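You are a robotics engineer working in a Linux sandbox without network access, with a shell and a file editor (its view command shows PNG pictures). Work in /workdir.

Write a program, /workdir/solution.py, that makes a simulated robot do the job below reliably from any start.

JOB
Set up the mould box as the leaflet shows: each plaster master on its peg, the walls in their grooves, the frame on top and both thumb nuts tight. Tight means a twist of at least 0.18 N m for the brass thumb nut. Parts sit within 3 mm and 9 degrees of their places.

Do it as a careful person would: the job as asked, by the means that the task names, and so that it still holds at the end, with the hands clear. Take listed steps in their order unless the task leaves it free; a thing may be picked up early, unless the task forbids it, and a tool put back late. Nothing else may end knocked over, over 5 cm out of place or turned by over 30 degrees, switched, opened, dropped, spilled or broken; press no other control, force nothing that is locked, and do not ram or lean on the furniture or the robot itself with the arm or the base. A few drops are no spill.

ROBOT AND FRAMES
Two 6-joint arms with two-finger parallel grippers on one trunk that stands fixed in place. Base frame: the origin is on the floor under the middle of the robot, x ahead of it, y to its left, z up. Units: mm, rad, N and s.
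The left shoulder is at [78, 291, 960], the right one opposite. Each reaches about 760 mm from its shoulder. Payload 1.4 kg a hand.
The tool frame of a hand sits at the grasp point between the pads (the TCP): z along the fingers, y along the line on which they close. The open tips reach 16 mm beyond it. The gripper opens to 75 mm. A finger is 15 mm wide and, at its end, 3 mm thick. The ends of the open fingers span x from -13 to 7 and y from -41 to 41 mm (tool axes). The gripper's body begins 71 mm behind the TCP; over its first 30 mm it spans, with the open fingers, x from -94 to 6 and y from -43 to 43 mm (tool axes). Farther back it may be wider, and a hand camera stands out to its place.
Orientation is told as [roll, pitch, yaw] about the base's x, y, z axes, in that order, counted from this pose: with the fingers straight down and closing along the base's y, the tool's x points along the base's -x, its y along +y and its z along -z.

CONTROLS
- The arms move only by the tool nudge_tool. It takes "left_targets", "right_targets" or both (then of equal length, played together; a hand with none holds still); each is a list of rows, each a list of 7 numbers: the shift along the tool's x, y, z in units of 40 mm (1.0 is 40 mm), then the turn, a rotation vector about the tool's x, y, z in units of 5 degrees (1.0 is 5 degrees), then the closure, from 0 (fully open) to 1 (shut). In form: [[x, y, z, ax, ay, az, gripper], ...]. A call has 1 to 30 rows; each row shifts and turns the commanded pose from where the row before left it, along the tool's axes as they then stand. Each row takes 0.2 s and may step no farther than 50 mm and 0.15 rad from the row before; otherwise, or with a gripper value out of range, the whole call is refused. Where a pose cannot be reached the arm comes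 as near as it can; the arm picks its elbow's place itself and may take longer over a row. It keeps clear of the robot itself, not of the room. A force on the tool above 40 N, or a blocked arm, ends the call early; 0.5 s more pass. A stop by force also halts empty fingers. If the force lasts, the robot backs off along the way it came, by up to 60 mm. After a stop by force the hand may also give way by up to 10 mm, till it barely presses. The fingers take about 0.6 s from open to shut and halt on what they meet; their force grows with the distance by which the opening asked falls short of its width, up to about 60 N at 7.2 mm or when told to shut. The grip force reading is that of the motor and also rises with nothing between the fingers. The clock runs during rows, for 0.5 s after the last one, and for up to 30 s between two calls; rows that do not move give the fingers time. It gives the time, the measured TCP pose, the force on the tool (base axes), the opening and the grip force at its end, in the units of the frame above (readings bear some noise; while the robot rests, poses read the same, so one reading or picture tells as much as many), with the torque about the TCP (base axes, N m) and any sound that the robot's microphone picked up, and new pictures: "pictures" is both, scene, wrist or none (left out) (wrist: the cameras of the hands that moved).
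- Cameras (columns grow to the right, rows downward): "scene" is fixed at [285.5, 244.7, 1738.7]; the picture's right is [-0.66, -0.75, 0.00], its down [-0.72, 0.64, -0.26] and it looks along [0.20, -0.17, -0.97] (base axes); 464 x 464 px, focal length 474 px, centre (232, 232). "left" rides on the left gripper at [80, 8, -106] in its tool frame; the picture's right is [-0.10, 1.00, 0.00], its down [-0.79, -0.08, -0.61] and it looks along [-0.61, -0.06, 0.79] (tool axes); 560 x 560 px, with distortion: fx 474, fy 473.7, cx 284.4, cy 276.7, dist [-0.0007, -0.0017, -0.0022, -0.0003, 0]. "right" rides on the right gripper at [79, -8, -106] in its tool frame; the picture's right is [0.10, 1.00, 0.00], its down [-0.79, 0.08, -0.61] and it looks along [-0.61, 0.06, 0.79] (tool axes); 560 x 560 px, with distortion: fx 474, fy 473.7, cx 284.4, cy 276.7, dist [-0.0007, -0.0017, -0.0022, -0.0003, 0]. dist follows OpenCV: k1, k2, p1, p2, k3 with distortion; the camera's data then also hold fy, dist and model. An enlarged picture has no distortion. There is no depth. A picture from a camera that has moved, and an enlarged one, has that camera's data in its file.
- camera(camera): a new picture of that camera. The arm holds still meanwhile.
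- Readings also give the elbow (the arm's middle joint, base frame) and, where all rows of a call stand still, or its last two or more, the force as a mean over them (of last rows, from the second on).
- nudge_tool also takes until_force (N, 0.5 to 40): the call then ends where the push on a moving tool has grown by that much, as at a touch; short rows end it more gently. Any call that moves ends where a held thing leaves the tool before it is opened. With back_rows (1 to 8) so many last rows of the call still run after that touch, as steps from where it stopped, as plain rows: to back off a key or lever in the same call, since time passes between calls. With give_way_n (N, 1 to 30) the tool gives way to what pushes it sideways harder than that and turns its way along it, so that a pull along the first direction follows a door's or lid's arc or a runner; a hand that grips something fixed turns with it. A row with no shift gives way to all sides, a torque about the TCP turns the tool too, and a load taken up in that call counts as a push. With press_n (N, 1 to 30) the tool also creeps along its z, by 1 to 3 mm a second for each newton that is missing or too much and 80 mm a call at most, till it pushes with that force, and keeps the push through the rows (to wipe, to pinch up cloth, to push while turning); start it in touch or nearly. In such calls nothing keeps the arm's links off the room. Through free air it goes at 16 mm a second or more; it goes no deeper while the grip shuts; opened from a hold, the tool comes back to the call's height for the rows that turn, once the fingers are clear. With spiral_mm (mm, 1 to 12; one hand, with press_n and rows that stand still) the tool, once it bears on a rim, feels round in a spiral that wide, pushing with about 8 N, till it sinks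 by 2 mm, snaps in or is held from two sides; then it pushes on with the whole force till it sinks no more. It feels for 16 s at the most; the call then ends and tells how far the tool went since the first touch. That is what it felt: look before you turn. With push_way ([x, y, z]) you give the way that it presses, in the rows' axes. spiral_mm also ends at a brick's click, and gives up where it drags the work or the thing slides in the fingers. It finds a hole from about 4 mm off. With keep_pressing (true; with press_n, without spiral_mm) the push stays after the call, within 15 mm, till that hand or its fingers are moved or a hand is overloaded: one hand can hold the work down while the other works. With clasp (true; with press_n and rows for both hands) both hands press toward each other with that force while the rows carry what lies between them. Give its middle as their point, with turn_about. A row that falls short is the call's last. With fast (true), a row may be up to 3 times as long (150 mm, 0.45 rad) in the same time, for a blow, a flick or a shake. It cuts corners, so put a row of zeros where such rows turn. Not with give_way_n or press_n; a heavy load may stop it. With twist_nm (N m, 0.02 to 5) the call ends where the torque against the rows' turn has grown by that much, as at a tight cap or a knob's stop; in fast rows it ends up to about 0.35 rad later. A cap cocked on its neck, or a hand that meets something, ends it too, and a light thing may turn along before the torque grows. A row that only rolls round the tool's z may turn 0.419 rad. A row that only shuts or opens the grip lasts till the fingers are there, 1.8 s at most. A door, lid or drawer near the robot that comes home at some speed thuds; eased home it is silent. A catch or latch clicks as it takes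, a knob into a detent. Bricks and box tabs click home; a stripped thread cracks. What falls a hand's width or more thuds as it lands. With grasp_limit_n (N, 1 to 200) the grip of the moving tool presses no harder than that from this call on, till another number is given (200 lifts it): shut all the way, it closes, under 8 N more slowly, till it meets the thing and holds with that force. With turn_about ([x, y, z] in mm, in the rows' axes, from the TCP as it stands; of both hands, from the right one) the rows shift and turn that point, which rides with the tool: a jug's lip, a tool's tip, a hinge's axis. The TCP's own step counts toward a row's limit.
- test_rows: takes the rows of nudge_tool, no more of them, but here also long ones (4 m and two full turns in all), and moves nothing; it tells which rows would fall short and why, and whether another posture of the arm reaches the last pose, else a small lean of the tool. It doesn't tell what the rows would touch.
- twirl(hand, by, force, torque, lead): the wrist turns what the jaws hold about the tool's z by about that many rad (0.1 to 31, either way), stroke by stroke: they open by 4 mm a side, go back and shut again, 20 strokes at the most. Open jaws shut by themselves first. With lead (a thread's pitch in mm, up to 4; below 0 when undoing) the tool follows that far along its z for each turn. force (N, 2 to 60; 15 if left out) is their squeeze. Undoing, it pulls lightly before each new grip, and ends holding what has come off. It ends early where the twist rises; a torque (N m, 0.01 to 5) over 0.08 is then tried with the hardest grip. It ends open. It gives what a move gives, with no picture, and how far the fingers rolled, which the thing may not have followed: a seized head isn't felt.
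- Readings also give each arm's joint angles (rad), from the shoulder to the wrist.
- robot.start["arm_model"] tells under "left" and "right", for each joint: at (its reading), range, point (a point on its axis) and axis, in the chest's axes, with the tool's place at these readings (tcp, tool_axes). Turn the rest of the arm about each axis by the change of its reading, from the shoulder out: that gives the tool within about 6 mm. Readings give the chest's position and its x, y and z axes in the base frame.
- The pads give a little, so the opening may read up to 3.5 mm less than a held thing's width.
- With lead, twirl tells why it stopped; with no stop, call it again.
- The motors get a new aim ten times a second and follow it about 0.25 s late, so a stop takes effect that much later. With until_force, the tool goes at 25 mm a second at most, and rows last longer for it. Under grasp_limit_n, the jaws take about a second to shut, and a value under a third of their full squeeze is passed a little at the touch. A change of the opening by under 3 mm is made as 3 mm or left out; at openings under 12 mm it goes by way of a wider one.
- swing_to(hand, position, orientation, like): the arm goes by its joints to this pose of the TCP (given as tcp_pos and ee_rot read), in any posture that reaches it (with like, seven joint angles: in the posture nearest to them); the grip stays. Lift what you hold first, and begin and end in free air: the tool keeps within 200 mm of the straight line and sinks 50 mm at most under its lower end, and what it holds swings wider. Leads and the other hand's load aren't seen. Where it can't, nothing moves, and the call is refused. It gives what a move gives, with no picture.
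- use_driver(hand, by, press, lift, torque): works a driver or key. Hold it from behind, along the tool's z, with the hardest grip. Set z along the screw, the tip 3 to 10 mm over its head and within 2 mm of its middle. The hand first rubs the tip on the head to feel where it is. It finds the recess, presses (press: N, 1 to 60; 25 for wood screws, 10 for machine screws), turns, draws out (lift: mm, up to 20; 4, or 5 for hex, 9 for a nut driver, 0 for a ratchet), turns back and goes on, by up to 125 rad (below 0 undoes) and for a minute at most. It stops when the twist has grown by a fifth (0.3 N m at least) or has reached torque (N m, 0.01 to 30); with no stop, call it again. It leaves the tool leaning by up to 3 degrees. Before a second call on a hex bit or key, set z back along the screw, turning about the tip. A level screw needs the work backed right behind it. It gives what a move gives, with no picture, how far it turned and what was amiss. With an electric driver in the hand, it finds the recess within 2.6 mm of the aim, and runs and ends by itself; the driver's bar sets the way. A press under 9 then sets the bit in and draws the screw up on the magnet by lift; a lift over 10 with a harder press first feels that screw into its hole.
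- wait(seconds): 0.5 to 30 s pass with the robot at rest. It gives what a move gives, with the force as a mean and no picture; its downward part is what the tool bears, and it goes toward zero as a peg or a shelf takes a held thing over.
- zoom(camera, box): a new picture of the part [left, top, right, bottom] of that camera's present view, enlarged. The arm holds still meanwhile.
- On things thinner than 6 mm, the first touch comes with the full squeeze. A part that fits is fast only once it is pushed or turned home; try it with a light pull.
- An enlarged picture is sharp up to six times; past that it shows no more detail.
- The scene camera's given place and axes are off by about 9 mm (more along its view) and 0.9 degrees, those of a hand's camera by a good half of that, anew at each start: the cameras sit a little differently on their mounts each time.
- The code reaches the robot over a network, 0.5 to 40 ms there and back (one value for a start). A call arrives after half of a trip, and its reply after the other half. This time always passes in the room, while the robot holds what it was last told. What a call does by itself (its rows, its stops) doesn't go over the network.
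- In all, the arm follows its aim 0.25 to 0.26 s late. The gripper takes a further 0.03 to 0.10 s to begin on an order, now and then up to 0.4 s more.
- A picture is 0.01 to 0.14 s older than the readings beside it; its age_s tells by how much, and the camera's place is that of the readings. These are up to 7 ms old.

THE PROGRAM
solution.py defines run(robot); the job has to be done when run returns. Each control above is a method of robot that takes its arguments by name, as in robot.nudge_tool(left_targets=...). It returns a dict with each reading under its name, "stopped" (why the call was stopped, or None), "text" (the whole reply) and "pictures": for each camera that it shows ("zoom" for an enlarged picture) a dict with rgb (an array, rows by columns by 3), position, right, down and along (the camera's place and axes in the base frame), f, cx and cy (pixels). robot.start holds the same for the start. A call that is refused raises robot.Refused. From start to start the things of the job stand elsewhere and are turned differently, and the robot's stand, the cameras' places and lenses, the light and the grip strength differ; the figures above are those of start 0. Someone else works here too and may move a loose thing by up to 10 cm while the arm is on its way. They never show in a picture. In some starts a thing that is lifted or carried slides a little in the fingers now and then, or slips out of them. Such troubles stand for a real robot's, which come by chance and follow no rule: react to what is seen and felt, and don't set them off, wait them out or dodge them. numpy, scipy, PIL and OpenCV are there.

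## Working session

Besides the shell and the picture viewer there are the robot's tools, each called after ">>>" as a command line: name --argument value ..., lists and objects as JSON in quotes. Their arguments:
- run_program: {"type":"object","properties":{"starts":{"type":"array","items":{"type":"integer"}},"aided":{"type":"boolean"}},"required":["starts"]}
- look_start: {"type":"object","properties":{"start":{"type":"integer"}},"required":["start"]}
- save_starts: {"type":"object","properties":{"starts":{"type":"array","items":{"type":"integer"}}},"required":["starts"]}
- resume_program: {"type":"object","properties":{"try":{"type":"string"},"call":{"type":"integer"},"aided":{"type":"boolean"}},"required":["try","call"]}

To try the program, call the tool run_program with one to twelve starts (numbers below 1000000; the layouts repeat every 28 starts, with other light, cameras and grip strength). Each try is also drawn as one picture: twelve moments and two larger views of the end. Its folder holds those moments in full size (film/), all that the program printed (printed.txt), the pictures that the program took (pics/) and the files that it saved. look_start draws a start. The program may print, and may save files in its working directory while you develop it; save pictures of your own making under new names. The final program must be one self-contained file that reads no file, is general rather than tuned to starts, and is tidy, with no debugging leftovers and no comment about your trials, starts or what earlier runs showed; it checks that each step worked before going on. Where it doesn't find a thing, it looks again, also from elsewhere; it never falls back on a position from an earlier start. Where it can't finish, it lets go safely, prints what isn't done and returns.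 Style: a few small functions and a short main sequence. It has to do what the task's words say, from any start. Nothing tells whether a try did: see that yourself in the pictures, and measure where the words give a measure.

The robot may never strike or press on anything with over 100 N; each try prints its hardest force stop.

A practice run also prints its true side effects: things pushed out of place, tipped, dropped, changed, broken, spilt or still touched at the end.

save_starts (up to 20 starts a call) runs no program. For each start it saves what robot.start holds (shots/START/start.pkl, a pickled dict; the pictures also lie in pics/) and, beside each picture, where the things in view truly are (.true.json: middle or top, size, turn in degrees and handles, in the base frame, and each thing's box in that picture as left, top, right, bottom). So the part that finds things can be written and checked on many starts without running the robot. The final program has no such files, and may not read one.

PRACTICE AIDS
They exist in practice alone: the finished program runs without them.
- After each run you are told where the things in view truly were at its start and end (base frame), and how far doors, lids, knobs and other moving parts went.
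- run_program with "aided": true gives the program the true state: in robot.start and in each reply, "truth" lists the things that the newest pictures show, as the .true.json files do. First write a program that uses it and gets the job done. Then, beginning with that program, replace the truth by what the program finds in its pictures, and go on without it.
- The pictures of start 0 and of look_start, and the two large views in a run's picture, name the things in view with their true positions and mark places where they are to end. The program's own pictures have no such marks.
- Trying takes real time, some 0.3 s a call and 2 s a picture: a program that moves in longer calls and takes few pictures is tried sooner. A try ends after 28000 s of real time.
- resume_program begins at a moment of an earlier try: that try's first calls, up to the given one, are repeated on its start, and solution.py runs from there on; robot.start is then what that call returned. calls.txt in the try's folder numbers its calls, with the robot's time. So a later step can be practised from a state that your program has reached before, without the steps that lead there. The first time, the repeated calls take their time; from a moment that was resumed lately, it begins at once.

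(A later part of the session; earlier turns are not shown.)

```bash
cd /workdir; cat src/a_base.py src/b_view.py src/c_shape.py
```

```text
"""Sets up the mould box: masters on their pegs, walls, frame and thumb nuts.

All places are in the frame of the cutting mat, whose grid tells each wrist picture's true pose.
"""
import collections
import contextlib
import copy
import functools
import itertools

import cv2
import numpy as np
from numpy.linalg import inv
from scipy import fft
from scipy.optimize import linear_sum_assignment
from scipy.spatial import ConvexHull, cKDTree
from scipy.spatial.transform import Rotation

TABLE = 740.0
MAT = 740.3
PITCH = 12.7
UP = np.array([0.0, 0.0, 1.0])
DOWN = np.diag([-1.0, 1.0, -1.0])


class Trouble(Exception):
    """A step could not be done."""


class Lost(Trouble):
    """A thing is not where it was."""


def expect(holds, otherwise, kind=Trouble):
    if not holds:
        raise kind(otherwise)


def best(fits):
    return max(fits, key=lambda found: found[1])


# ---------------------------------------------------------------- poses

def rot(vector):
    return cv2.Rodrigues(np.array(vector, float))[0]


def rotvec(R):
    return Rotation.from_matrix(R).as_rotvec()


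def pose(p=(0, 0, 0), R=np.eye(3)):
    T = np.eye(4)
    T[:3, :3], T[:3, 3] = R, p
    return T


def flat(x, y, yaw=0.0, z=TABLE):
    """The pose of a thing that stands level, or an array of such poses."""
    x, y, c, s, z, o = np.broadcast_arrays(x, y, np.cos(yaw), np.sin(yaw), z, 0.0)
    return np.moveaxis([[c, -s, o, x], [s, c, o, y], [o, o, o + 1, z], [o, o, o, o + 1]], (0, 1), (-2, -1))


def spun(axis, angle):
    """A pose turned about axis 0, 1 or 2, or an array of such poses."""
    order = [*np.roll(range(3), axis + 1), 3]
    return flat(0, 0, angle, 0)[..., order, :][..., order]


HALF_TURNS = spun(2, np.array([0, np.pi]))


def downward(p, yaw, lean=0.0):
    """A tool pose; a lean above zero points the fingers away from the camera's side."""
    return pose(p, rot(UP * yaw) @ rot([0, -lean, 0]) @ DOWN)


def at(T, points):
    return np.asarray(points, float) @ T[:3, :3].T + T[:3, 3]


def raised(T, dz):
    return pose(UP * dz) @ T


def upward(T):
    """The steepest way up in the plane between the fingers of a tool at pose T."""
    way = UP - T[2, 1] * T[:3, 1]
    return way / norm(way)


def drawn_back(T, distance):
    return pose(upward(T) * distance) @ T


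def nudged(T, step):
    """T shifted and turned along its own axes."""
    return T @ pose(step[:3], rot(step[3:]))


def gap(A, B):
    """The shift and the turn from A to B, in the mat's axes."""
    return np.r_[B[:3, 3] - A[:3, 3], rotvec(B[:3, :3] @ A[:3, :3].T)]


def jacobian(pose_of, count):
    """How a pose shifts and turns with each of the numbers that it depends on, near zero."""
    return np.array([gap(pose_of(0 * e), pose_of(e)) * 1e4 for e in 1e-4 * np.eye(count)]).T


def yaw_of(T):
    return np.arctan2(-T[..., 0, 1], T[..., 1, 1])


def levelled(T, z):
    return flat(*T[:2, 3], yaw_of(T), z)


def wrap(x, period=2 * np.pi):
    return x - np.round(x / period) * period


def norm(v):
    return np.linalg.norm(v, axis=-1)


# ---------------------------------------------------------------- pictures

class View:
    """A picture, its lens and its camera's pose T."""

    def __init__(self, picture):
        self.rgb = picture["rgb"]
        self.f = picture["f"]
        self.K = np.array([[self.f, 0, picture["cx"] - 0.5],
                           [0, picture.get("fy", self.f), picture["cy"] - 0.5], [0, 0, 1]])
        self.dist = np.array(picture.get("dist", np.zeros(5)), float)
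        axes = np.array([picture["right"], picture["down"], picture["along"]]).T
        self.T = pose(picture["position"], Rotation.from_matrix(axes).as_matrix())
        blurred = cv2.GaussianBlur(self.rgb.astype("f4"), (0, 0), 0.7)
        self.smooth = cv2.morphologyEx(blurred, cv2.MORPH_OPEN, cv2.getStructuringElement(cv2.MORPH_ELLIPSE, (5, 5)))
        self.hand, self.lines = [], np.zeros((0, 3))

    def hide_hand(self, mount, width, load=()):
        """Notes what the fingers, their rail and the solids of a load hide."""
        solids = [at(inv(mount), s) for s in [CORNERS * [67, 120, 20] + [-45.5, 0, -89.5], *finger_solids(width, FINGER_BACK, 1), *load]]
        self.hand = [hull_planes(solid) for solid in solids]
        self.clear = np.pad(np.ones((548, 548), "f4"), 6)
        for solid in solids:
            cv2.fillConvexPoly(self.clear, cv2.convexHull(self.pixels(solid).astype("i4")), 0)
        self.clear = cv2.erode(self.clear, np.ones((9, 9)))

    def shows(self, points, solids=()):
        local = at(inv(self.T), points)
        shown = (abs(self.pixels(local) - 279.5) < 273).all(1) & (local[:, 2] > 20)
        shown[shown] = ~hidden(np.zeros(3), local[shown], self.hand) & ~hidden(self.T[:3, 3], points[shown], solids)
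        return shown

    def rays(self, pixels):
        p = cv2.undistortPoints(np.asarray(pixels, float).reshape(-1, 1, 2), self.K, self.dist)
        return np.c_[p.reshape(-1, 2), np.ones(len(p))]

    def pixels(self, points):
        """Where points, given in the camera's axes, show."""
        depth = np.maximum(points[..., 2], 5.0)
        x, y = points[..., 0] / depth, points[..., 1] / depth
        k1, k2, p1, p2, _ = self.dist
        r = np.minimum(x * x + y * y, 2)
        k = 1 + k1 * r + k2 * r * r
        bent = np.stack([x * k + 2 * p1 * x * y + p2 * (r + 2 * x * x),
                         y * k + p1 * (r + 2 * y * y) + 2 * p2 * x * y], -1)
        return bent * np.diag(self.K)[:2] + self.K[:2, 2]

    def project(self, points):
        return self.pixels(at(inv(self.T), points))

    def ground(self, pixels, z=TABLE):
        d = self.rays(pixels) @ self.T[:3, :3].T
        return self.T[:3, 3] + d * ((z - self.T[2, 3]) / np.minimum(d[:, 2:], -1e-3))

    def sample(self, image, pixels):
        p = np.asarray(pixels, np.float32)
        grid = p.reshape(len(p), -1, 2)
        found = cv2.remap(image, grid, None, cv2.INTER_LINEAR, borderMode=cv2.BORDER_REPLICATE)
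        return found.reshape(p.shape[:-1] + image.shape[2:])


def line_bits(rgb):
    """Short straight pieces of the mat's lines: middle, direction, strength and length."""
    g = cv2.GaussianBlur(np.log(rgb.astype("f4").mean(2) + 12), (0, 0), 1.3)
    gy, gx = np.gradient(g)
    gxy, gxx = np.gradient(gx)
    gyy = np.gradient(gy, axis=0)
    half = np.hypot((gxx - gyy) / 2, gxy)
    across, along = (gxx + gyy) / 2 - half, (gxx + gyy) / 2 + half
    angle = 0.5 * np.arctan2(-2 * gxy, gyy - gxx)
    nx, ny = np.cos(angle), np.sin(angle)
    t = -(gx * nx + gy * ny) / np.minimum(across, -1e-6)
    colour = cv2.GaussianBlur(rgb.astype("f4"), (0, 0), 2)
    ridge = (across < -0.004) & (abs(along) < -0.25 * across) & (np.maximum(abs(t * nx), abs(t * ny)) < 0.55)
    ridge &= np.ptp(colour, axis=2) < 0.35 * colour.max(2) + 4
    ridge[:4] = ridge[-4:] = ridge[:, :4] = ridge[:, -4:] = False
    label = cv2.connectedComponents(ridge.astype("u1"))[1]
    v, u = np.nonzero(label)
    bit = np.unique(label[v, u] * 1000 + u // 24 * 30 + v // 24, return_inverse=True)[1]
    count = np.bincount(bit)

    def mean(values):
        return np.bincount(bit, values) / count

    x, y = u + (t * nx)[v, u], v + (t * ny)[v, u]
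    dx, dy = x - mean(x)[bit], y - mean(y)[bit]
    xx, yy, xy = mean(dx * dx), mean(dy * dy), mean(dx * dy)
    slope = 0.5 * np.arctan2(2 * xy, xx - yy)
    keep = (count >= 4) & ((xx + yy) / 2 - np.hypot((xx - yy) / 2, xy) < 0.15)
    return (np.c_[mean(x), mean(y)][keep], np.c_[np.cos(slope), np.sin(slope)][keep],
            mean(-across[v, u])[keep], count[keep])


class Grid:
    """The mat's lines as one picture shows them, and the camera pose R, C that lays them on the grid."""

    def __init__(self, view):
        self.f, self.R, self.C = view.f, view.T[:3, :3].copy(), view.T[:3, 3].copy()
        pixels, tangent, strength, count = line_bits(view.rgb)
        rays = view.rays(pixels)
        normal = np.cross(rays, view.rays(pixels + tangent) - rays) @ self.R.T
        d = rays @ self.R.T
        coarse = (self.C[2] - MAT) * norm(d) / np.maximum(d[:, 2] ** 2, 1e-6) / self.f
        weight = np.minimum(strength / 0.02, 1) * np.minimum(count / 12, 1) * (d[:, 2] < -0.15) * (coarse < 2)
        angle = np.arctan2(normal[:, 1], normal[:, 0])
        turn = np.angle((weight * np.exp(4j * angle)).sum()) / 4
        self.R = rot(-UP * turn) @ self.R
        keep = (weight > 0) & (np.cos(4 * (angle - turn)) > 0.6)
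        self.family = (np.cos(2 * (angle - turn)) < 0).astype(int)[keep]
        self.rays, self.weight, self.strength = rays[keep], weight[keep], strength[keep]

    def places(self):
        """Each bit's coordinate across its line, its derivatives by the pose, and its scatter."""
        d, height = self.rays @ self.R.T, self.C[2] - MAT
        slope = d[np.arange(len(d)), self.family] / -d[:, 2]
        by_shift = np.eye(3)[self.family]
        by_shift[:, 2] = slope
        by_ray = by_shift * (height / -d[:, 2:])
        scatter = np.hypot(norm((by_ray @ self.R)[:, :2]) / self.f / 2, 0.3)
        return self.C[self.family] + height * slope, np.c_[by_shift, np.cross(d, by_ray)], scatter

    def improve(self, miss, J, weight, scale, damping):
        w = weight / (1 + (miss / scale) ** 2) ** 2
        H = (J.T * w) @ J
        step = -np.linalg.solve(H + np.diag([1e-2] * 3 + [damping] * 3), (J.T * w) @ miss)
        self.C, self.R = self.C + step[:3], rot(step[3:]) @ self.R
        return H

    def fit_spacing(self):
        """Tilt and height from the spacing of ever more distant pairs of bits."""
        d = self.rays @ self.R.T
        tree = cKDTree(np.c_[d[:, :2] * (self.C[2] - MAT) / -d[:, 2:], self.family * 1e4])
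        for radius in (20, 40, 80, 160):
            pairs = tree.query_pairs(radius, output_type="ndarray")
            a, b = np.random.default_rng(0).permutation(pairs)[:4000].T
            for scale in (5, 3, 2, 1.5):
                x, J, scatter = self.places()
                s = np.hypot(scatter[a], scatter[b])
                self.improve(wrap(x[a] - x[b], PITCH) / s, (J[a] - J[b]) / s[:, None],
                             self.weight[a] * self.weight[b], scale, 1e3)

    def fit_lines(self):
        """The whole pose; returns its information matrix and which bits lie on lines."""
        x, J, scatter = self.places()
        phase = self.weight / scatter ** 2 * np.exp(2j * np.pi * x / PITCH)
        for k in (0, 1):
            self.C[k] -= np.angle(phase[self.family == k].sum()) / (2 * np.pi) * PITCH
        for scale in (4, 3, 2.5, 2, 2):
            x, J, scatter = self.places()
            miss = wrap(x, PITCH) / scatter
            H = self.improve(miss, J / scatter[:, None], self.weight, scale, 1e-2)
        return H, abs(miss) < 2

    def count_lines(self, good, guess):
        """Every fourth line is bold: that and the guessed place tell which line is which."""
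        line = np.round(self.places()[0] / PITCH) % 4
        for k in (0, 1):
            sets = [self.strength[good & (self.family == k) & (line == j)] for j in range(4)]
            bold = np.array([np.minimum(s, 0.08).mean() if len(s) > 3 else np.nan for s in sets])
            clear = not np.isnan(bold).any() and bold.max() > 1.2 * np.sort(bold)[-2]
            if clear:
                self.C[k] -= np.argmax(bold) * PITCH
            self.C[k] = guess[k] + wrap(self.C[k] - guess[k], PITCH * (4 if clear else 1))


def mat_pose(view):
    """The camera's true pose near view.T and its information matrix, or None if too little grid shows."""
    grid = Grid(view)
    if np.bincount(grid.family, minlength=2).min() < 12:
        return None
    grid.fit_spacing()
    H, good = grid.fit_lines()
    grid.count_lines(good, view.T[:3, 3])
    view.grid = (int(good.sum()), round(float(grid.weight[good].sum() / grid.weight.sum()), 2))  #dbg
    jump = gap(view.T, pose(grid.C, grid.R))
    needed = 0.5 if norm(jump * [1, 1, 1, 150, 150, 150]) < 10 else 0.75
    if good.sum() < 40 or grid.weight[good].sum() < needed * grid.weight.sum() or norm(jump[3:]) > 0.25:
        return None
    d = grid.rays @ grid.R.T
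    places = grid.C[:2] + d[:, :2] * (grid.C[2] - MAT) / -d[:, 2:]
    view.lines = np.c_[places, grid.family][good & (grid.weight > 0.15)]
    return pose(grid.C, grid.R), H


# ---------------------------------------------------------------- shapes

GREY = np.array([[1, 1, 1]]) / 3
PLASTER = np.array([[1, 1, 1], [6, 0, -6], [-0.4, -0.4, -0.4]]) / 3
BLUE = np.array([[0, 0, 1], [-1, 0, 1]])
BRASS = np.array([[0.5, 0.5, 0], [0.7, 0.5, -1.2], [0, 0.8, -1.4], [-0.2, -0.2, 0]])
WOOD = np.array([[1, 0, -1]])
METAL = np.array([[1, 1, 1], [-0.5, -0.5, -0.5]]) / 3
CORNERS = np.array(list(itertools.product((-1, 1), repeat=3)))


def oblong(a, b):
    return [(-a, -b), (a, -b), (a, b), (-a, b)]


def ring(radius, count, x=0.0):
    turn = (np.arange(count) + 0.5) * 2 * np.pi / count
    return np.c_[x + radius * np.cos(turn), radius * np.sin(turn)]


def mirrored(half):
    """An outline from its half at x > 0."""
    return [*half, *[(-x, y) for x, y in half[::-1]]]


def block(a, b, low, high, x=0.0, y=0.0):
    """A box as its middle and its half sizes."""
    return np.array([[x, y, (low + high) / 2], [a, b, (high - low) / 2]])


def segment(a, b, out, first, second):
    """Points along an edge, each with its direction, its outward side and its two faces' normals."""
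    a, b = np.array(a, float), np.array(b, float)
    length = norm(b - a)
    count = int(np.clip(length / 1.5, 1, 12 + length / 5))
    share = 0.5 + (np.arange(count) - (count - 1) / 2) / count * max(1 - 1.5 / length, 0)
    return [np.array([a + s * (b - a), (b - a) / length, out, first, second]) for s in share]


def sides_of(outline):
    """The ends and the outward normal of each side of an anticlockwise outline."""
    corner = np.c_[outline, np.zeros(len(outline))]
    after = np.roll(corner, -1, 0)
    return corner, after, np.cross(after - corner, UP) / norm(after - corner)[:, None]


def lid(outline, high):
    """The top edges of an upright prism."""
    return [e for a, b, n in zip(*sides_of(outline)) for e in segment(a + UP * high, b + UP * high, n, UP, n)]


def flanks(outline, high, low):
    """The foot edges and the upright edges of such a prism."""
    corner, after, side = sides_of(outline)
    return [e for a, b, n, before in zip(corner, after, side, np.roll(side, 1, 0))
            for e in segment(a + UP * low, b + UP * low, -UP, -UP, n) + segment(a + UP * low, a + UP * high, n + before, before, n)]


def prism(outline, high, low):
    return lid(outline, high) + flanks(outline, high, low)


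def bore(radius, z, facing):
    return [np.array([*edge[:3], facing, facing]) for edge in lid(ring(radius, 8)[::-1], z)]


def skin(box, step=5.0):
    """Points on the top and the sides of a box."""
    axes = [np.linspace(-1, 1, int(2 * half / step) + 2) for half in box[1]]
    points = np.stack(np.meshgrid(*axes), -1).reshape(-1, 3)
    return box[0] + box[1] * points[(abs(points[:, :2]).max(1) == 1) | (points[:, 2] == 1)]


class Shape:
    """Edges that show in pictures, the colours that tell them, and boxes that stand for the bulk.

    Plain edges show from all sides, rim edges only where they bound the shape's outline.
    """

    def __init__(self, plain, rim, boxes, colours, period, rough=0.0):
        self.edges, self.rim = np.array(plain + rim), np.arange(len(plain + rim)) >= len(plain)
        self.boxes, self.colours, self.period, self.rough = np.array(boxes), colours, period, rough
        corners = (self.boxes[:, None, 0] + self.boxes[:, None, 1] * CORNERS).reshape(-1, 3)
        self.size, self.skin = corners.max(0), np.concatenate([skin(box) for box in self.boxes])
        self.middle = UP * self.size[2] / 2


def wall_shape(outline, half):
    """The short edges at a wall's ends count several times, since they alone tell its height in the hand."""
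    top, rim = (edges + 3 * [e for e in edges if abs(e[1, 1]) > 0.9 and abs(e[0, 0]) > half - 1]
                for edges in (lid(outline, 44), flanks(oblong(half, 3), 44, 0)))
    return top, rim, [block(half, 3, 0, 44)], BLUE


def slab(a, b):
    """A wall that lies flat."""
    return Shape(lid(oblong(a, b), 6), [], [block(a, b, 0, 6)], BLUE, np.pi)


def plaster(outlines, boxes, period):
    """The masters' edges are rounded, so their outline lies a little inside their boxes."""
    return Shape([], sum((prism(o, high - 0.5, low + 0.5) for o, low, high in outlines), []), boxes, PLASTER, period, 0.4)


GROOVE_FLOOR, PLATE_TOP, PEG_TOP, WALL_TOP, FRAME_TOP, STUD_TOP = 8.0, 14.0, 20.0, 52.0, 58.0, 72.0
STUD_X, THREAD, REST_TOP, SLOT_FLOOR, SLOTS = 81.0, 6.0, 14.0, 5.0, (63, 21, -21, -63)
GROOVE = mirrored([(68.5, -42.5), (68.5, -35.5), (62.5, -35.5), (62.5, 35.5), (68.5, 35.5), (68.5, 42.5)])
NOTCHED = mirrored([(55.5, -3), (55.5, -0.5), (62.5, -0.5), (62.5, -3), (68, -3), (68, 3)])
PLATE = Shape(lid(oblong(98, 62), 14) + lid(GROOVE[::-1], 14) + lid(oblong(55.5, 35.5), 14), [],
              [block(98, 62, 0, 14), block(3, 3, 14, 72, -81), block(3, 3, 14, 72, 81)], GREY, 2 * np.pi)
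LONG_WALL = Shape(*wall_shape(NOTCHED, 68), 2 * np.pi)
SHORT_WALL = Shape(*wall_shape(oblong(38, 3), 38), np.pi)
FRAME = Shape(lid(mirrored([(68, -46), (68, -15), (92, -15), (92, 15), (68, 15), (68, 46)]), 6)
              + lid(oblong(53, 33)[::-1], 6) + lid(ring(3.75, 8, 81)[::-1], 6) + lid(ring(3.75, 8, -81)[::-1], 6), [],
              [block(68, 6.5, 0, 6, 0, 39.5 * s) for s in (1, -1)] + [block(7.5, 46, 0, 6, 60.5 * s) for s in (1, -1)]
              + [block(12, 15, 0, 6, 80 * s) for s in (1, -1)], METAL, np.pi)
NUT = Shape(lid(ring(14, 12), 15) + bore(3.4, 15, UP) + bore(3.4, 0, -UP), flanks(ring(14, 12), 15, 5) + flanks(ring(7.5, 12), 5, 0),
            [block(12, 12, 3, 15), block(6, 6, 0, 5)], BRASS, np.pi / 6)
HOLDER = Shape(lid(oblong(50, 85), 19), [], [block(50, 85, 0, 19)], WOOD, np.pi)
REST = Shape(lid(oblong(66, 6), 5), [], [block(6, 50, 0, 14, 60 * s) for s in (1, -1)] + [block(66, 6, 0, 5)], WOOD, np.pi)
WALL_BLOCK = plaster([(oblong(18.6, 6.1), 0, 19)], [block(19, 6.5, 0, 19)], np.pi)
DOUBLE_STEP = plaster([(oblong(12.1, 12.1), 0, 12), (np.add(oblong(12.1, 5.85), (0, 6.25)), 11, 22)],
                      [block(12.5, 12.5, 0, 12), block(12.5, 6.25, 12, 22, 0, 6.25)], 2 * np.pi)
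COLUMN = Shape([], prism(ring(10.7, 48), 24, 0), [block(9, 9, 0, 24)], PLASTER, np.pi / 6, 0.3)
FLOOR = plaster([(oblong(12.1, 12.1), 0, 12)], [block(12.5, 12.5, 0, 12)], np.pi / 2)
MASTERS, WALLS = (WALL_BLOCK, DOUBLE_STEP, COLUMN, FLOOR), (LONG_WALL, SHORT_WALL)
SMALL_SHAPES = (*MASTERS, NUT)
KINDS = [("plate", PLATE), ("holder", HOLDER), ("rest", REST), ("frame", FRAME), *[("long wall", LONG_WALL)] * 2,
         *[("short wall", SHORT_WALL)] * 2, ("wall block", WALL_BLOCK), ("double step", DOUBLE_STEP), ("column", COLUMN),
         ("floor square", FLOOR), *[("thumb nut", NUT)] * 2]

FINGER_Z = np.array([16, 15, 10, 0, -10, -20, -30, -40, -57, -71])
FINGER_BACK = np.array([-5, -6, -10.9, -19.2, -25.4, -31.8, -36.7, -48, -75, -94])
FINGER_THICK = np.array([2.6, 2.8, 3.6, 5.45, 7.1, 11.1, 15.4, 19.5, 27, 30])


def finger_outline(width):
    """The edges of the fingers as the hand's camera sees them."""
    edges = []
    for s in (1, -1):
        inner = np.c_[FINGER_BACK, np.zeros(10), FINGER_Z][5::-1]
        outer = np.c_[np.full(10, 6), FINGER_THICK, FINGER_Z][:8]
        line = (np.r_[inner, [[6, 0, 16]], outer] + [0, width / 2, 0]) * [1, s, 1]
        outs = [(0, -s, 0)] * 6 + [(1, 0, 1)] + [(0, s, 0)] * 7
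        for a, b, out in zip(line, line[1:], outs):
            edges += segment(a, b, out, -UP, -UP)
    return Shape(edges, [], [block(0, 0, 0, 0)], -GREY, 0)


def finger_solids(width, backs, margin=0.0):
    """The corners of convex pieces that make up the fingers, in tool axes; behind the pads they stand farther apart."""
    levels = np.c_[FINGER_Z + margin, backs - margin, FINGER_THICK + margin]
    return [np.array([(x, s * (width / 2 + y), z) for z, back, thick in levels[part]
                      for x in (6 + margin, back) for y in (inner * margin, thick)])
            for s in (1, -1) for part, inner in ((slice(0, 5), -0.6), (slice(4, 7), -0.6), (slice(6, 10), 1.2))]


def hull_planes(corners):
    return np.unique(ConvexHull(corners).equations.round(4), axis=0)


def box_planes(T, box):
    normals = np.r_[T[:3, :3].T, -T[:3, :3].T]
    return np.c_[normals, -normals @ at(T, box[0]) - np.tile(box[1], 2)]


def hidden(eye, points, solids, beyond=1.0):
    """Which points lie behind a solid, given by its planes."""
    found = np.zeros(len(points), bool)
    for planes in solids:
        rate, room = (points - eye) @ planes[:, :3].T, -(planes[:, :3] @ eye + planes[:, 3])
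        t = room / np.where(abs(rate) < 1e-9, 1e-9, rate)
        found |= np.where(rate < 0, t, 0).max(1) < np.where(rate >= 0, t, beyond).min(1).clip(None, beyond)
    return found


# ---------------------------------------------------------------- laying shapes on pictures

def visible_edges(shape, T, view, solids):
    """Which edge points of a shape show in a view."""
    eye, P = at(inv(T), view.T[:3, 3]), shape.edges[:, 0]
    facing = np.einsum("nfk,nk->nf", shape.edges[:, 3:], eye - P) > 0
    shown = facing.any(1) & ~(shape.rim & facing.all(1))
    own = [box_planes(np.eye(4), box - [[0], [1.7]]) for box in shape.boxes]
    shown[shown & shape.rim] = ~hidden(eye, P[shown & shape.rim], own, 9)
    shown[shown] = view.shows(at(T, P[shown]), solids)
    return shown


def edge_pixels(shape, T, view, shown):
    """For edge points: their places, their pixels, the edge's direction and outward side there, and how it moves."""
    P, along, out = at(T, shape.edges[shown, 0]), *(shape.edges[shown, k] @ T[:3, :3].T for k in (1, 2))
    u = view.project(P)
    tangent = view.project(P + along) - u
    tangent /= norm(tangent)[:, None] + 1e-9
    normal = tangent[:, ::-1] * [1, -1]
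    moves = np.stack([((view.project(P + e * 0.1) - u) * normal).sum(1) * 10 for e in np.eye(3)], 1)
    sign = np.where((moves * out).sum(1) < 0, -1, 1)[:, None]
    return P, u, tangent, normal * sign, moves * sign


def contrast_of(drop, floor):
    """From 0 to 1, how clear a drop in colour is where the picture has a given brightness."""
    return np.maximum(drop, 0) / (np.maximum(drop, 0) + 0.15 * floor + 5)


def edge_misses(shape, T, view, shown, reach):
    """For edge points: their places, how their pixels move, the way (px) to the likeliest edge, its contrast."""
    P, u, tangent, normal, moves = edge_pixels(shape, T, view, shown)
    span = max(reach * np.median(norm(moves)), 2.0)
    step = max(0.5, span / 16)
    offsets = np.arange(-int(span / step) - 5, int(span / step) + 6) * step
    line = u[:, None] + offsets[:, None] * normal[:, None]
    profile = sum(view.sample(view.smooth, line + k * tangent[:, None]) for k in (-1.5, 0, 1.5)) / 3
    level = profile.mean(2)
    tones = profile @ shape.colours.T
    drop = (tones[:, :-4] + tones[:, 1:-3] - tones[:, 3:-1] - tones[:, 4:]).max(2) / 2
    offsets, floor = offsets[3:-3], np.minimum(level[:, 1:-5], level[:, 5:-1])
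    before, middle, after = drop[:, :-2], drop[:, 1:-1], drop[:, 2:]
    contrast = contrast_of(middle, floor)
    merit = contrast ** 2 * (middle >= before) * (middle >= after) * np.exp(-0.7 * (offsets / span) ** 2)
    best = np.arange(len(P)), merit.argmax(1)
    bend = np.minimum(before + after - 2 * middle, -1e-6)[best]
    miss = offsets[best[1]] + step * np.clip((before - after)[best] / (2 * bend), -1, 1)
    return P, moves, miss, contrast[best] * (merit[best] > 0), np.hypot(0.7, (0.1 + shape.rough) * norm(moves))


def fit(shape, T, views, spread, reach=4.0, solids=(), about=None, riders=()):
    """The pose near T that lays a shape on the views' edges, and which share of its edges is found there.

    The spread tells how far it may shift along and turn about the axes of the pose about.
    Riders (shape, place on it, solids that may hide it) move with it and count too.
    """
    about = T if about is None else about
    spread, held, change = np.array(spread, float), inv(about) @ T, np.zeros(6)
    reaches = [r for r in reach * 0.6 ** np.arange(8) if r > 1.2] + [1.2, 1.0]
    for k, r in enumerate(reaches):
        if k in (0, len(reaches) - 2):
            sights = [(s, place, v, visible_edges(s, T @ place, v, hiding))
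                      for s, place, hiding in [(shape, np.eye(4), solids), *riders] for v in views]
        found = [edge_misses(s, T @ place, v, shown, r) for s, place, v, shown in sights if shown.sum() > 3]
        if sum(len(f[0]) for f in found) < 12:
            return T, 0.0
        P, moves, miss, contrast, noise = map(np.concatenate, zip(*found))
        pivot = nudged(about, change)
        push = moves @ pivot[:3, :3]
        J = np.c_[push, np.cross(at(inv(pivot), P), push)] * spread
        step = np.zeros(6)
        for wide in (0.6, 0.35, 0.25):
            outlying = (miss - J @ step) / np.maximum(noise, wide * r * norm(moves))
            weight = 0.3 * (contrast / noise / (1 + outlying ** 2)) ** 2
            step = np.linalg.solve((J.T * weight) @ J + np.eye(6), (J.T * weight) @ miss - change / np.maximum(spread, 1e-9))
        change = change + step * spread
        T = nudged(about, change) @ held
    agrees = np.exp(-0.5 * ((miss - J @ step) / (1.3 * noise)) ** 2)
    return T, float((agrees * np.minimum(contrast / 0.6, 1)).sum() / max(len(P), 28))


def stands_out(shape, T, shifts, views, solids):
    """Pose T after that of the shifts at which the shape's outline stands out most, and how much it does."""
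    contrasts = [np.zeros((len(shifts), 1))]
    for view, shown in ((view, visible_edges(shape, T, view, solids)) for view in views):
        if shown.sum() > 3:
            P, _, _, normal, moves = edge_pixels(shape, T, view, shown)
            u, across = view.project(P + shifts[:, None]), normal * np.maximum(1.3 * norm(moves), 1.5)[:, None]
            inside, outside = (view.sample(view.smooth, u + s * across) for s in (-1, 1))
            contrasts.append(contrast_of(((inside - outside) @ shape.colours.T).max(2), np.minimum(inside, outside).mean(2)))
    score = np.hstack(contrasts).mean(1)
    return pose(shifts[score.argmax()]) @ T, score.max()


def scan(shape, T, views, reach, solids=()):
    """The pose within a reach and an eighth of a turn of T at which a small thing stands out most."""
    steps = np.arange(-reach, reach + 1, 2.0)
    shifts = np.array(list(itertools.product(steps, steps, [0])))
    yaws = np.arange(-3, 4) * np.pi / 12 if shape.period > 1 else [0]
    return best(stands_out(shape, pose(T[:3, 3], rot(UP * yaw) @ T[:3, :3]), shifts, views, solids) for yaw in yaws)[0]


def true_mount(views, mount):
    """The camera's true place on the hand, from the open fingers' outline in the mean of several views."""
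    mean = copy.copy(views[0])
    mean.smooth = (np.mean([np.log(v.smooth + 10) for v in views], axis=0) - 3) * 110
    mean.T, mean.hand, shape = mount, [], finger_outline(JAW)
    shifts = [mount[:3, :3] @ (x, y, 0) for x in (-6, 0, 6) for y in (-6, 0, 6)]
    fits = [fit(shape, pose(s), [mean], [5, 5, 5, 0.006, 0.006, 0.006], 6, about=mount) for s in shifts]
    T, score = best(fits)
    return inv(T) @ mount, score
```

```bash
cd /workdir; cat src/d_hand.py src/e_find.py
```

```text
# ---------------------------------------------------------------- arms

UPPER_ARM, FOREARM, ELBOW_BEND, WRIST = 264.0, 252.26, 0.24, 74.0
TOOL_OFFSET = np.array([44.0, 0.0, 166.3])
LOWEST = np.array([-2.5, -1.45, 0.1, -1.50, 0.3, -2.02])
HIGHEST = np.array([2.9, 2.0, 2.95, 1.50, 2.85, 2.02])
STICTION = np.array([0.008, 0.027, 0.011, 0.013, 0.013, 0.013])
MOST_STICTION = np.array([0.028, 0.05, 0.028, 0.028, 0.028, 0.028])
SAG = np.array([0.0, 0.004, 0.0, 0.0, 0.0, 0.0])
LOOSENESS = np.r_[0.003, 0.004, 0.004, 0.008, 0.006, 0.006]
JAW = 75.0
HAND_POINTS, NEAREST = np.array([(-40, 0, -85, 1), (88, 0, -145, 1), (-44, 0, -166, 1)]).T, np.array([242, 178, 215])


def forward(q, side):
    """The tool's poses for joint angles q; side is 1 for the left arm, -1 for the right."""
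    turn, shoulder, elbow, wrist, swing, roll = np.moveaxis(q, -1, 0)
    links = (UPPER_ARM, shoulder), (FOREARM, shoulder + elbow - ELBOW_BEND), (WRIST, shoulder + elbow + wrist)
    r, z = (sum(length * part(angle) for length, angle in links) for part in (np.sin, np.cos))
    arm = flat(60, 300 * side, -side * turn, 960 + z) @ flat(20 + r, 0, 0, 0) @ spun(1, links[2][1] - np.pi)
    return arm @ spun(0, side * (swing - np.pi / 2)) @ spun(2, side * roll) @ pose(DOWN @ TOOL_OFFSET, DOWN)


def inverse(T, side):
    """Joint angles for tool poses, and how far (mm) the arm is from being stretched out."""
    R = T[..., :3, :3]
    x, y, z = np.moveaxis(T[..., :3, 3] - R @ TOOL_OFFSET - [60, 300 * side, 960], -1, 0)
    heading = np.arctan2(y, x)
    R = flat(0, 0, -heading)[..., :3, :3] @ R
    pitch, swing = np.arctan2(R[..., 0, 2], R[..., 2, 2]) % (2 * np.pi), np.arcsin(np.clip(R[..., 1, 2], -1, 1))
    r, z = np.hypot(x, y) - 20 - WRIST * np.sin(pitch), z - WRIST * np.cos(pitch)
    span = np.hypot(r, z)
    elbow = np.arccos(np.clip((span ** 2 - UPPER_ARM ** 2 - FOREARM ** 2) / (2 * UPPER_ARM * FOREARM), -1, 0.99))
    shoulder = np.arctan2(r, z) - np.arctan2(FOREARM * np.sin(elbow), UPPER_ARM + FOREARM * np.cos(elbow))
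    q = [-side * heading, shoulder, elbow + ELBOW_BEND, pitch - shoulder - elbow - ELBOW_BEND,
         np.pi / 2 + side * swing, side * np.arctan2(-R[..., 1, 0], R[..., 1, 1])]
    return np.stack(q, -1), UPPER_ARM + FOREARM - span


class Arm:
    """One arm: where its tool truly is, and moves that allow for the friction of its joints."""

    def __init__(self, robot, name):
        self.robot, self.name, self.side = robot, name, 1 if name == "left" else -1
        self.closure, self.lead, self.kick, self.idle_twists = 0.0, 0.8 * STICTION, STICTION.copy(), [0.12]
        self.read(robot.start)
        self.mount = inv(self.told) @ View(robot.start["pictures"][name]).T
        self.error = np.zeros(15)
        self.doubt = np.diag(np.r_[0.012, 0.012, 0.012, 0.04, 0.03, 0.05, 20, 20, 3, [4] * 3, [0.008] * 3] ** 2)
        self.seen_at, self.aim, self.sent_to, self.failed = self.q, self.told, self.told, []

    def read(self, reply):
        def get(key):
            return np.array(reply[f"{self.name}_{key}"], float)

        self.told = pose(get("tcp_pos"), Rotation.from_euler("xyz", get("ee_rot")).as_matrix() @ DOWN)
        self.width, self.push = float(get("width")), np.r_[get("force"), get("torque")]
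        q = np.delete(get("joint angles"), 2)
        trust = np.array([10, 10, 10, 2e3, 2e3, 2e3])
        J = jacobian(lambda change: forward(q + change, self.side), 6) * trust[:, None]
        self.q = q + np.linalg.solve(J.T @ J + np.eye(6) * 1600 ** 2, J.T @ (gap(forward(q, self.side), self.told) * trust))

    # The error holds six joint offsets, a shift of the arm's foot and a pose error of the tool.

    def true_pose(self, q, error=None):
        e = self.error if error is None else error
        return nudged(pose(e[6:9]) @ forward(q + e[:6], self.side), e[9:])

    def joints(self, T):
        e = self.error
        q, spare = inverse(pose(-e[6:9]) @ T @ inv(nudged(np.eye(4), e[9:])), self.side)
        return q - e[:6], spare

    @property
    def tool(self):
        return self.true_pose(self.q)

    T = tool

    def slack(self, T):
        """How easily the arm takes poses: below zero they are out of reach."""
        (q, spare), (lowest, highest) = self.joints(T), self.limits()
        return np.min([spare - 1.3, 200 * np.minimum(q - lowest, highest - q).min(-1), 2 * self.off_trunk(q)], axis=0)

    def limits(self):
        """The range of the joints' readings; where a joint is far from its reading, it meets its stop sooner."""
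        return LOWEST - np.minimum(self.error[:6] + 0.05, 0), HIGHEST - np.maximum(self.error[:6] - 0.05, 0)

    def off_trunk(self, q):
        """How much nearer to its own trunk the robot lets the hand come."""
        return (forward(q, self.side)[..., 0, :] @ HAND_POINTS - NEAREST).min(-1)

    def failures(self, T):
        """How often a step went wrong over or under a tool pose."""
        return sum(norm(gap(T, U)[:2]) < 20 and norm(gap(T, U)[3:]) < 0.22 for U in self.failed)

    def correct(self, J, miss, noise):
        """A Kalman step on the error."""
        gain = self.doubt @ J.T @ inv(J @ self.doubt @ J.T + noise)
        self.error = self.error + gain @ miss
        self.doubt = self.doubt - gain @ J @ self.doubt

    def calibrate(self, views):
        """Finds where the camera truly sits from the open fingers in these views."""
        mount, score = true_mount(views, self.mount)
        note(self.name, "mount", (inv(self.mount) @ mount)[:3, 3], score)  #dbg
        self.error[9:] = gap(np.eye(4), nudged(np.eye(4), self.error[9:]) @ self.mount @ inv(mount))
        self.mount = mount
        self.correct(np.eye(15)[9:], -self.error[9:], np.diag(np.r_[[1.0] * 3, [0.006] * 3] ** 2))
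        for view in views:
            view.hide_hand(mount, JAW)

    def learn(self, camera, information):
        """Corrects the error by a true pose of the camera."""
        moved = np.minimum(abs(self.q - self.seen_at) / 0.03 + 0.3, 1) + abs(self.q - self.seen_at)
        self.doubt[:6, :6] += np.diag((LOOSENESS * moved) ** 2)
        self.seen_at = self.q
        J = jacobian(lambda change: self.true_pose(self.q, self.error + change) @ self.mount, 15)
        self.correct(J, gap(self.tool @ self.mount, camera), 0.2 * inv(information + 1e-6 * np.eye(6)))

    def recount(self, views, shift):
        """Shifts the arm's foot and its views along x."""
        self.error[6] += shift
        for view in views:
            view.T, view.lines = pose((shift, 0, 0)) @ view.T, view.lines + [shift, 0, 0]

    def look(self):
        """A picture from the hand's camera, placed by the mat's grid."""
        return self.place_view(View(self.robot.camera(camera=self.name)["pictures"][self.name]))

    def place_view(self, view):
        view.T = self.tool @ self.mount
        found = mat_pose(view)
        before = view.T  #dbg
        if found:
            self.learn(*found)
        view.T = self.tool @ self.mount
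        view.hide_hand(self.mount, self.width)
        keep_view(self, view, before, found)  #dbg
        return view

    def ease(self):
        """Commands the pose that the arm has, in absolute terms, so that the aim is known afterwards."""
        self.aim = forward(self.q - SAG, self.side)
        angles = Rotation.from_matrix(self.aim[:3, :3] @ DOWN).as_euler("xyz")
        before = self.q  #dbg
        self.read(self.robot.swing_to(hand=self.name, position=self.aim[:3, 3].tolist(), orientation=angles.tolist(),
                                      like=np.insert(self.q, 2, 0).tolist()))
        if abs(self.q - before).max() > 0.01: note(" EASE", ((self.q - before) * 1e3).astype(int))  #dbg

    def rows(self, aims):
        rows = []
        for q in aims:
            T = forward(q - SAG, self.side)
            whole = gap(self.aim, T)
            parts = int(max(norm(whole[:3]) / 49, norm(whole[3:]) / 0.148)) + 1
            for _ in range(parts):
                R = self.aim[:3, :3]
                step = np.r_[R.T @ whole[:3], R.T @ whole[3:]] / parts
                rows.append([*(step[:3] / 40).tolist(), *(np.degrees(step[3:]) / 5).tolist(), self.closure])
                self.aim = nudged(self.aim, step)
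        return rows

    def play(self, aims, **options):
        """Commands these joint angles one after the other."""
        rows = self.rows(aims)
        for k in range(0, len(rows), 30):
            reply = self.robot.nudge_tool(**{f"{self.name}_targets": rows[k:k + 30]}, **options)
            self.read(reply)
            if reply["stopped"] or "out of reach" in reply["text"]:
                note("STOP")  #dbg
                self.ease()
                expect(not reply["stopped"], f"the {self.name} hand lost its load or met something", Lost)
                return False
        return True

    def grind(self, path):
        """Follows joint angles from the first on, and keeps up the push that they make."""
        self.play(path[1:] + np.clip(np.diff(path, axis=0) / 0.001, -1, 1) * self.lead)

    def follow(self, path, free=True):
        """Follows joint angles with each joint led by its friction, which a move in free air helps to tell."""
        path = np.array([self.q, *path])
        way = np.clip(np.diff(path, axis=0) / 0.003, -1, 1)
        led, last = path[1:] + way * self.lead, path[-1] - path[-2]
        done = self.play([*led[:-1], *(led[-1] - s * last for s in (0.4, 0.1, 0)), path[-1]])
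        if done and free:
            over = (self.q - path[-1]) * way[-1] * (abs(last) > 0.006)
            self.lead = np.clip(self.lead - 0.3 * over, 0.3 * STICTION, MOST_STICTION)
            _MOVES.append((self.name, path[-1], last, self.q - path[-1], self.lead))  #dbg
        return done

    def towards(self, T):
        """The joint angles that come nearest to a pose."""
        return np.clip(self.joints(pose((max(-self.off_trunk(self.joints(T)[0]), 0), 0, 0)) @ T)[0], *self.limits())

    def line(self, T, start=None, step=25.0):
        """Joint angles along the straight way to a pose."""
        start = self.tool if start is None else start
        whole = gap(start, T)
        count = int(max(norm(whole[:3]) / step, norm(whole[3:]) / 0.1)) + 1
        return [self.towards(pose(start[:3, 3] + s * whole[:3], rot(s * whole[3:]) @ start[:3, :3]))
                for s in np.arange(1, count + 1) / count]

    def arc(self, T, start, fine=1):
        """Joint angles along a sweep to a pose, with the height changing evenly."""
        first, last = self.towards(start), self.towards(T)
        count = int(fine * max(norm(gap(start, T)[:3]) / 38, abs(last - first).max() / 0.125)) + 1
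        path = []
        for s in np.r_[np.arange(1, count) / count, 1 - 0.25 / count, 1]:
            between = self.true_pose(first + s * (last - first))
            between[2, 3] = start[2, 3] + s * (T[2, 3] - start[2, 3])
            path.append(self.towards(between))
        return path

    def go(self, T, step=20.0, free=True):
        done = self.follow(self.line(T, step=step), free)
        note(" go", gap(self.tool, T)[:3], ((self.q - self.joints(T)[0]) * 1e3).astype(int))  #dbg
        return done

    def settle(self, T, point=(0, 0, 0), within=(0.4, 1.5, 0.015), tries=5):
        """Pulses the joints till a point of the tool is where pose T has it: sideways, in height, in turn."""
        limits = np.array([within[0], within[0], within[1], within[2], within[2], within[2]])
        for _ in range(tries):
            miss = gap(self.tool @ pose(point), T @ pose(point)) / limits
            if max(norm(miss[:2]), abs(miss[2:]).max()) < 1:
                return True
            J = jacobian(lambda change: self.true_pose(self.q + change) @ pose(point), 6) / limits[:, None]
            free = np.ones(6, bool)
            for least in ([0, 0.005, 0, 0, 0, 0], [0.002, 0.005, 0.006, 0, 0, 0], [0.002, 0.005, 0.006, 0.001, 0.001, 0.002], 0):
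                change = np.zeros(6)
                change[free] = np.linalg.solve(J[:, free].T @ J[:, free] + 1e3 * np.eye(free.sum()), J[:, free].T @ miss)
                free &= abs(change) >= least
            goal = self.q + change
            led = goal + np.sign(change) * self.kick
            self.play([led, led, goal])
            short = np.sign(change) * (goal - self.q)
            self.kick = np.clip(self.kick + short * np.where(short > 0.8 * abs(change), 0.7, 0.3), 0.5 * STICTION, MOST_STICTION)
            note(" pulse", (miss * limits)[:3], (change * 1e3).astype(int), ((self.q - goal) * 1e3).astype(int))  #dbg
        return False

    def stir(self, T, size):
        """Presses toward a pose while the wrist feels round in a spiral."""
        q = self.towards(T)
        q += np.sign(q - self.towards(raised(T, 10))) * self.lead * [0, 1, 1, 0, 0, 0]
        angle = np.arange(1, 28) * np.pi / 4
        spiral = np.c_[np.zeros((27, 3)), 0.7 * np.cos(angle), np.sin(angle), 0.5 * np.sin(1.5 * angle)]
        self.play([*(q + size * np.interp(angle, (0, 11, 16, 21.5), (0.4, 1, 1, 0.2))[:, None] * spiral), q])

    def grip(self, width, **options):
        self.closure = float(np.clip(1 - width / JAW, 0, 1))
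        reply = self.robot.nudge_tool(**{f"{self.name}_targets": [[0] * 6 + [self.closure]]}, **options)
        self.read(reply)
        if width < 70: note(" grip", width, "->", self.width, reply[f"{self.name}_grasp_force"])  #dbg


# ---------------------------------------------------------------- finding things

CELL = 2.0
MAP_X, MAP_Y = np.arange(120, 900, CELL), np.arange(-460, 640, CELL)
MAP = np.stack(np.meshgrid(MAP_X, MAP_Y, indexing="ij"), -1)
ON_TABLE = (20, 20, 0, 0, 0, 0.3)


def slopes(views, shape, z):
    """A map of which way the shape's colour falls off at height z, as complex numbers."""
    points = np.dstack([MAP, np.full(MAP.shape[:2], z)])
    total, weights = 0, 0.02
    for view in views:
        tone = (view.smooth @ shape.colours[-1 if shape.colours is BLUE else 0]).astype("f4")
        pixels = view.project(points)
        level, tone = (cv2.GaussianBlur(view.sample(i, pixels), (0, 0), 0.7) for i in (view.smooth.mean(2), tone))
        gx, gy = np.gradient(tone)
        weight = view.sample(view.clear, pixels) * np.minimum(400 / norm(points - view.T[:3, 3]), 1.2) ** 4
        total = total - weight * (gx + 1j * gy) / (np.hypot(gx, gy) + 0.06 * level + 2)
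        weights = weights + weight
    return total / weights


def miscount(views, others):
    """By how much, in whole squares of the mat's bold lines, the other views lie short of these in x."""
    first, second = (slopes(group, PLATE, TABLE + 7) for group in (views, others))
    return max((0, 4 * PITCH, -4 * PITCH), key=lambda shift: np.vdot(first, np.roll(second, round(shift / CELL), 0)).real)


def matches(field, places, outs, turns):
    """For each cell, how well an outline fits the slopes at its best turn, and that turn."""
    spectrum = fft.fft2(field.astype("c8"))
    best, turned = np.full(field.shape, -1.0), np.zeros(field.shape)
    for turn in turns:
        spots = places * np.exp(1j * turn) / CELL
        kernel = np.zeros(field.shape, "c8")
        np.add.at(kernel, (np.round(spots.real).astype(int), np.round(spots.imag).astype(int)), outs * np.exp(1j * turn))
        score = fft.ifft2(spectrum * fft.fft2(kernel).conj()).real / len(places)
        turned[score > best] = turn
        best = np.maximum(best, score)
    return best, turned


def peaks(score, count, apart):
    score, found = score.copy(), []
    for _ in range(count):
        found.append(np.unravel_index(score.argmax(), score.shape))
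        score[norm(MAP - MAP[found[-1]]) < apart] = -1
    return found


def under(T, middle, half):
    """The cells under a box."""
    return (abs((MAP - at(T, middle)[:2]) @ T[:2, :3]) < half).all(2)


def covered(things, margin):
    """The cells near the things' footprints."""
    masks = [under(T, shape.middle, shape.size - shape.middle + margin) for shape, T in things]
    return np.any([np.zeros(MAP.shape[:2]), *masks], axis=0)


def find_mat(views):
    """The lowest and the highest x and y at which the mat's lines cross."""
    lines = np.concatenate([view.lines for view in views])
    cells = MAP[::3, ::3].reshape(-1, 2)
    crossed = np.min([cKDTree(lines[lines[:, 2] == k, :2]).query_ball_point(cells, 16, return_length=True)
                      for k in (0, 1)], axis=0)
    label = cv2.connectedComponents((crossed >= 3).reshape(MAP[::3, ::3].shape[:2]).astype("u1"))[1].ravel()
    mat = cells[label == np.bincount(label)[1:].argmax() + 1]
    return np.percentile(mat, [0.5, 99.5], axis=0)


def find_flat(shape, views, foot, allowed, count=1):
    """Poses of things with a flat top whose foot is at a given height."""
    top = shape.edges[~shape.rim]
    turns = np.arange(0, np.pi, 2.5 / shape.size[:2].max())
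    score, turned = matches(slopes(views, shape, foot + top[0, 0, 2]), top[:, 0] @ [1, 1j, 0], top[:, 2] @ [1, 1j, 0], turns)
    fits = [fit(shape, flat(*MAP[p], turned[p], foot), views, ON_TABLE) for p in peaks(score * allowed, count + 2, 25)]
    return sorted(fits, key=lambda f: -f[1])[:count]


def find_leaflet(views):
    """The pose of the leaflet's lower edge; its x points into the leaflet."""
    places = 1j * np.arange(-210, 210, 3.0)
    score, turned = matches(slopes(views, PLATE, TABLE + 3), places, -np.ones(len(places)), np.arange(-0.5, 0.5, 0.012))
    p = peaks(score * (MAP[..., 0] > 500) * (MAP[..., 0] < 890), 1, 0)[0]
    return flat(*MAP[p], turned[p])


def locate(shape, T, views, reach, solids):
    """Fits a small thing that stands within a reach of T, at any turn."""
    views, quarters = nearest_views(views, T), T @ flat(0, 0, np.arange(0, shape.period - 0.01, np.pi / 2), 0)
    return best(fit(shape, scan(shape, U, views, reach, solids), views, ON_TABLE, 2.5, solids) for U in quarters)


def nearest_views(views, T, count=3):
    seeing = [v for v in views if v.shows(at(T, CORNERS * [12, 12, 8] + [0, 0, 10])).all()]
    return sorted(seeing, key=lambda v: norm(v.T[:3, 3] - T[:3, 3]))[:count]


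def tints(views, T):
    """Which shares of a small thing's face look yellow and blue."""
    points = at(T, np.r_[np.c_[ring(9, 12), np.full(12, 15)], np.c_[ring(13, 12), np.full(12, 8)]])
    red, _, blue = np.concatenate([v.sample(v.smooth, v.project(points)) for v in views] + [np.zeros((1, 3))]).T
    return np.mean(blue < 0.6 * red - 4), np.mean(red < 0.6 * blue - 4)


def find_small(shapes, views, allowed, solids=()):
    """Poses and scores for small things of the given shapes that stand on the table."""
    circle = np.concatenate([ring(r, 40) @ [1, 1j] for r in (9, 11, 13, 15)])
    oval = np.concatenate([np.array(lid(oblong(12 + r, r), 0))[:, (0, 2)] @ [1, 1j, 0] for r in (6, 8, 10)])
    grey, yellow = (slopes(views, shape, TABLE + 11) for shape in (FLOOR, NUT))
    scores = [matches(field, circle, circle / abs(circle), [0])[0] for field in (grey, yellow)]
    scores.append(matches(grey, *oval.T, np.arange(0, np.pi, 0.2))[0])
    score = cv2.GaussianBlur(np.max(scores, axis=0), (0, 0), 1.5) * allowed
    table = []
    for T in (flat(*MAP[p]) for p in peaks(score, len(shapes) + 4, 26)):
        yellow, blue = tints(nearest_views(views, T), T)
        fits = {s: locate(s, T, views, 12, solids) for s in set(shapes)}
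        table.append([(fits[s][0], fits[s][1] * (1 - blue) * (1 if (yellow > 0.15) == (s is NUT) else 0.7)) for s in shapes])
    rows, columns = linear_sum_assignment([[-f[1] for f in row] for row in table])
    return [locate(shapes[k], table[rows[j]][k][0], views, 4, solids) for k, j in enumerate(np.argsort(columns))]


def lettering(T, views):
    """How much brighter the middle of the plate's rim at -y is than its ends; white letters mark the front."""
    strip = at(T, np.stack(np.meshgrid(np.arange(-40, 40), np.arange(-56, -47), [PLATE_TOP]), -1).reshape(-1, 3))
    studs = [box_planes(T, box + [[0], [3]]) for box in PLATE.boxes[1:]]
    greys = [v.sample(v.rgb, v.project(strip)).mean(-1).reshape(9, 80) for v in views if v.shows(strip, studs).all()]
    return np.mean([g[:, 20:60].mean() / np.r_[g[:, :15], g[:, 65:]].mean() - 1 for g in greys] or [0.06])
```

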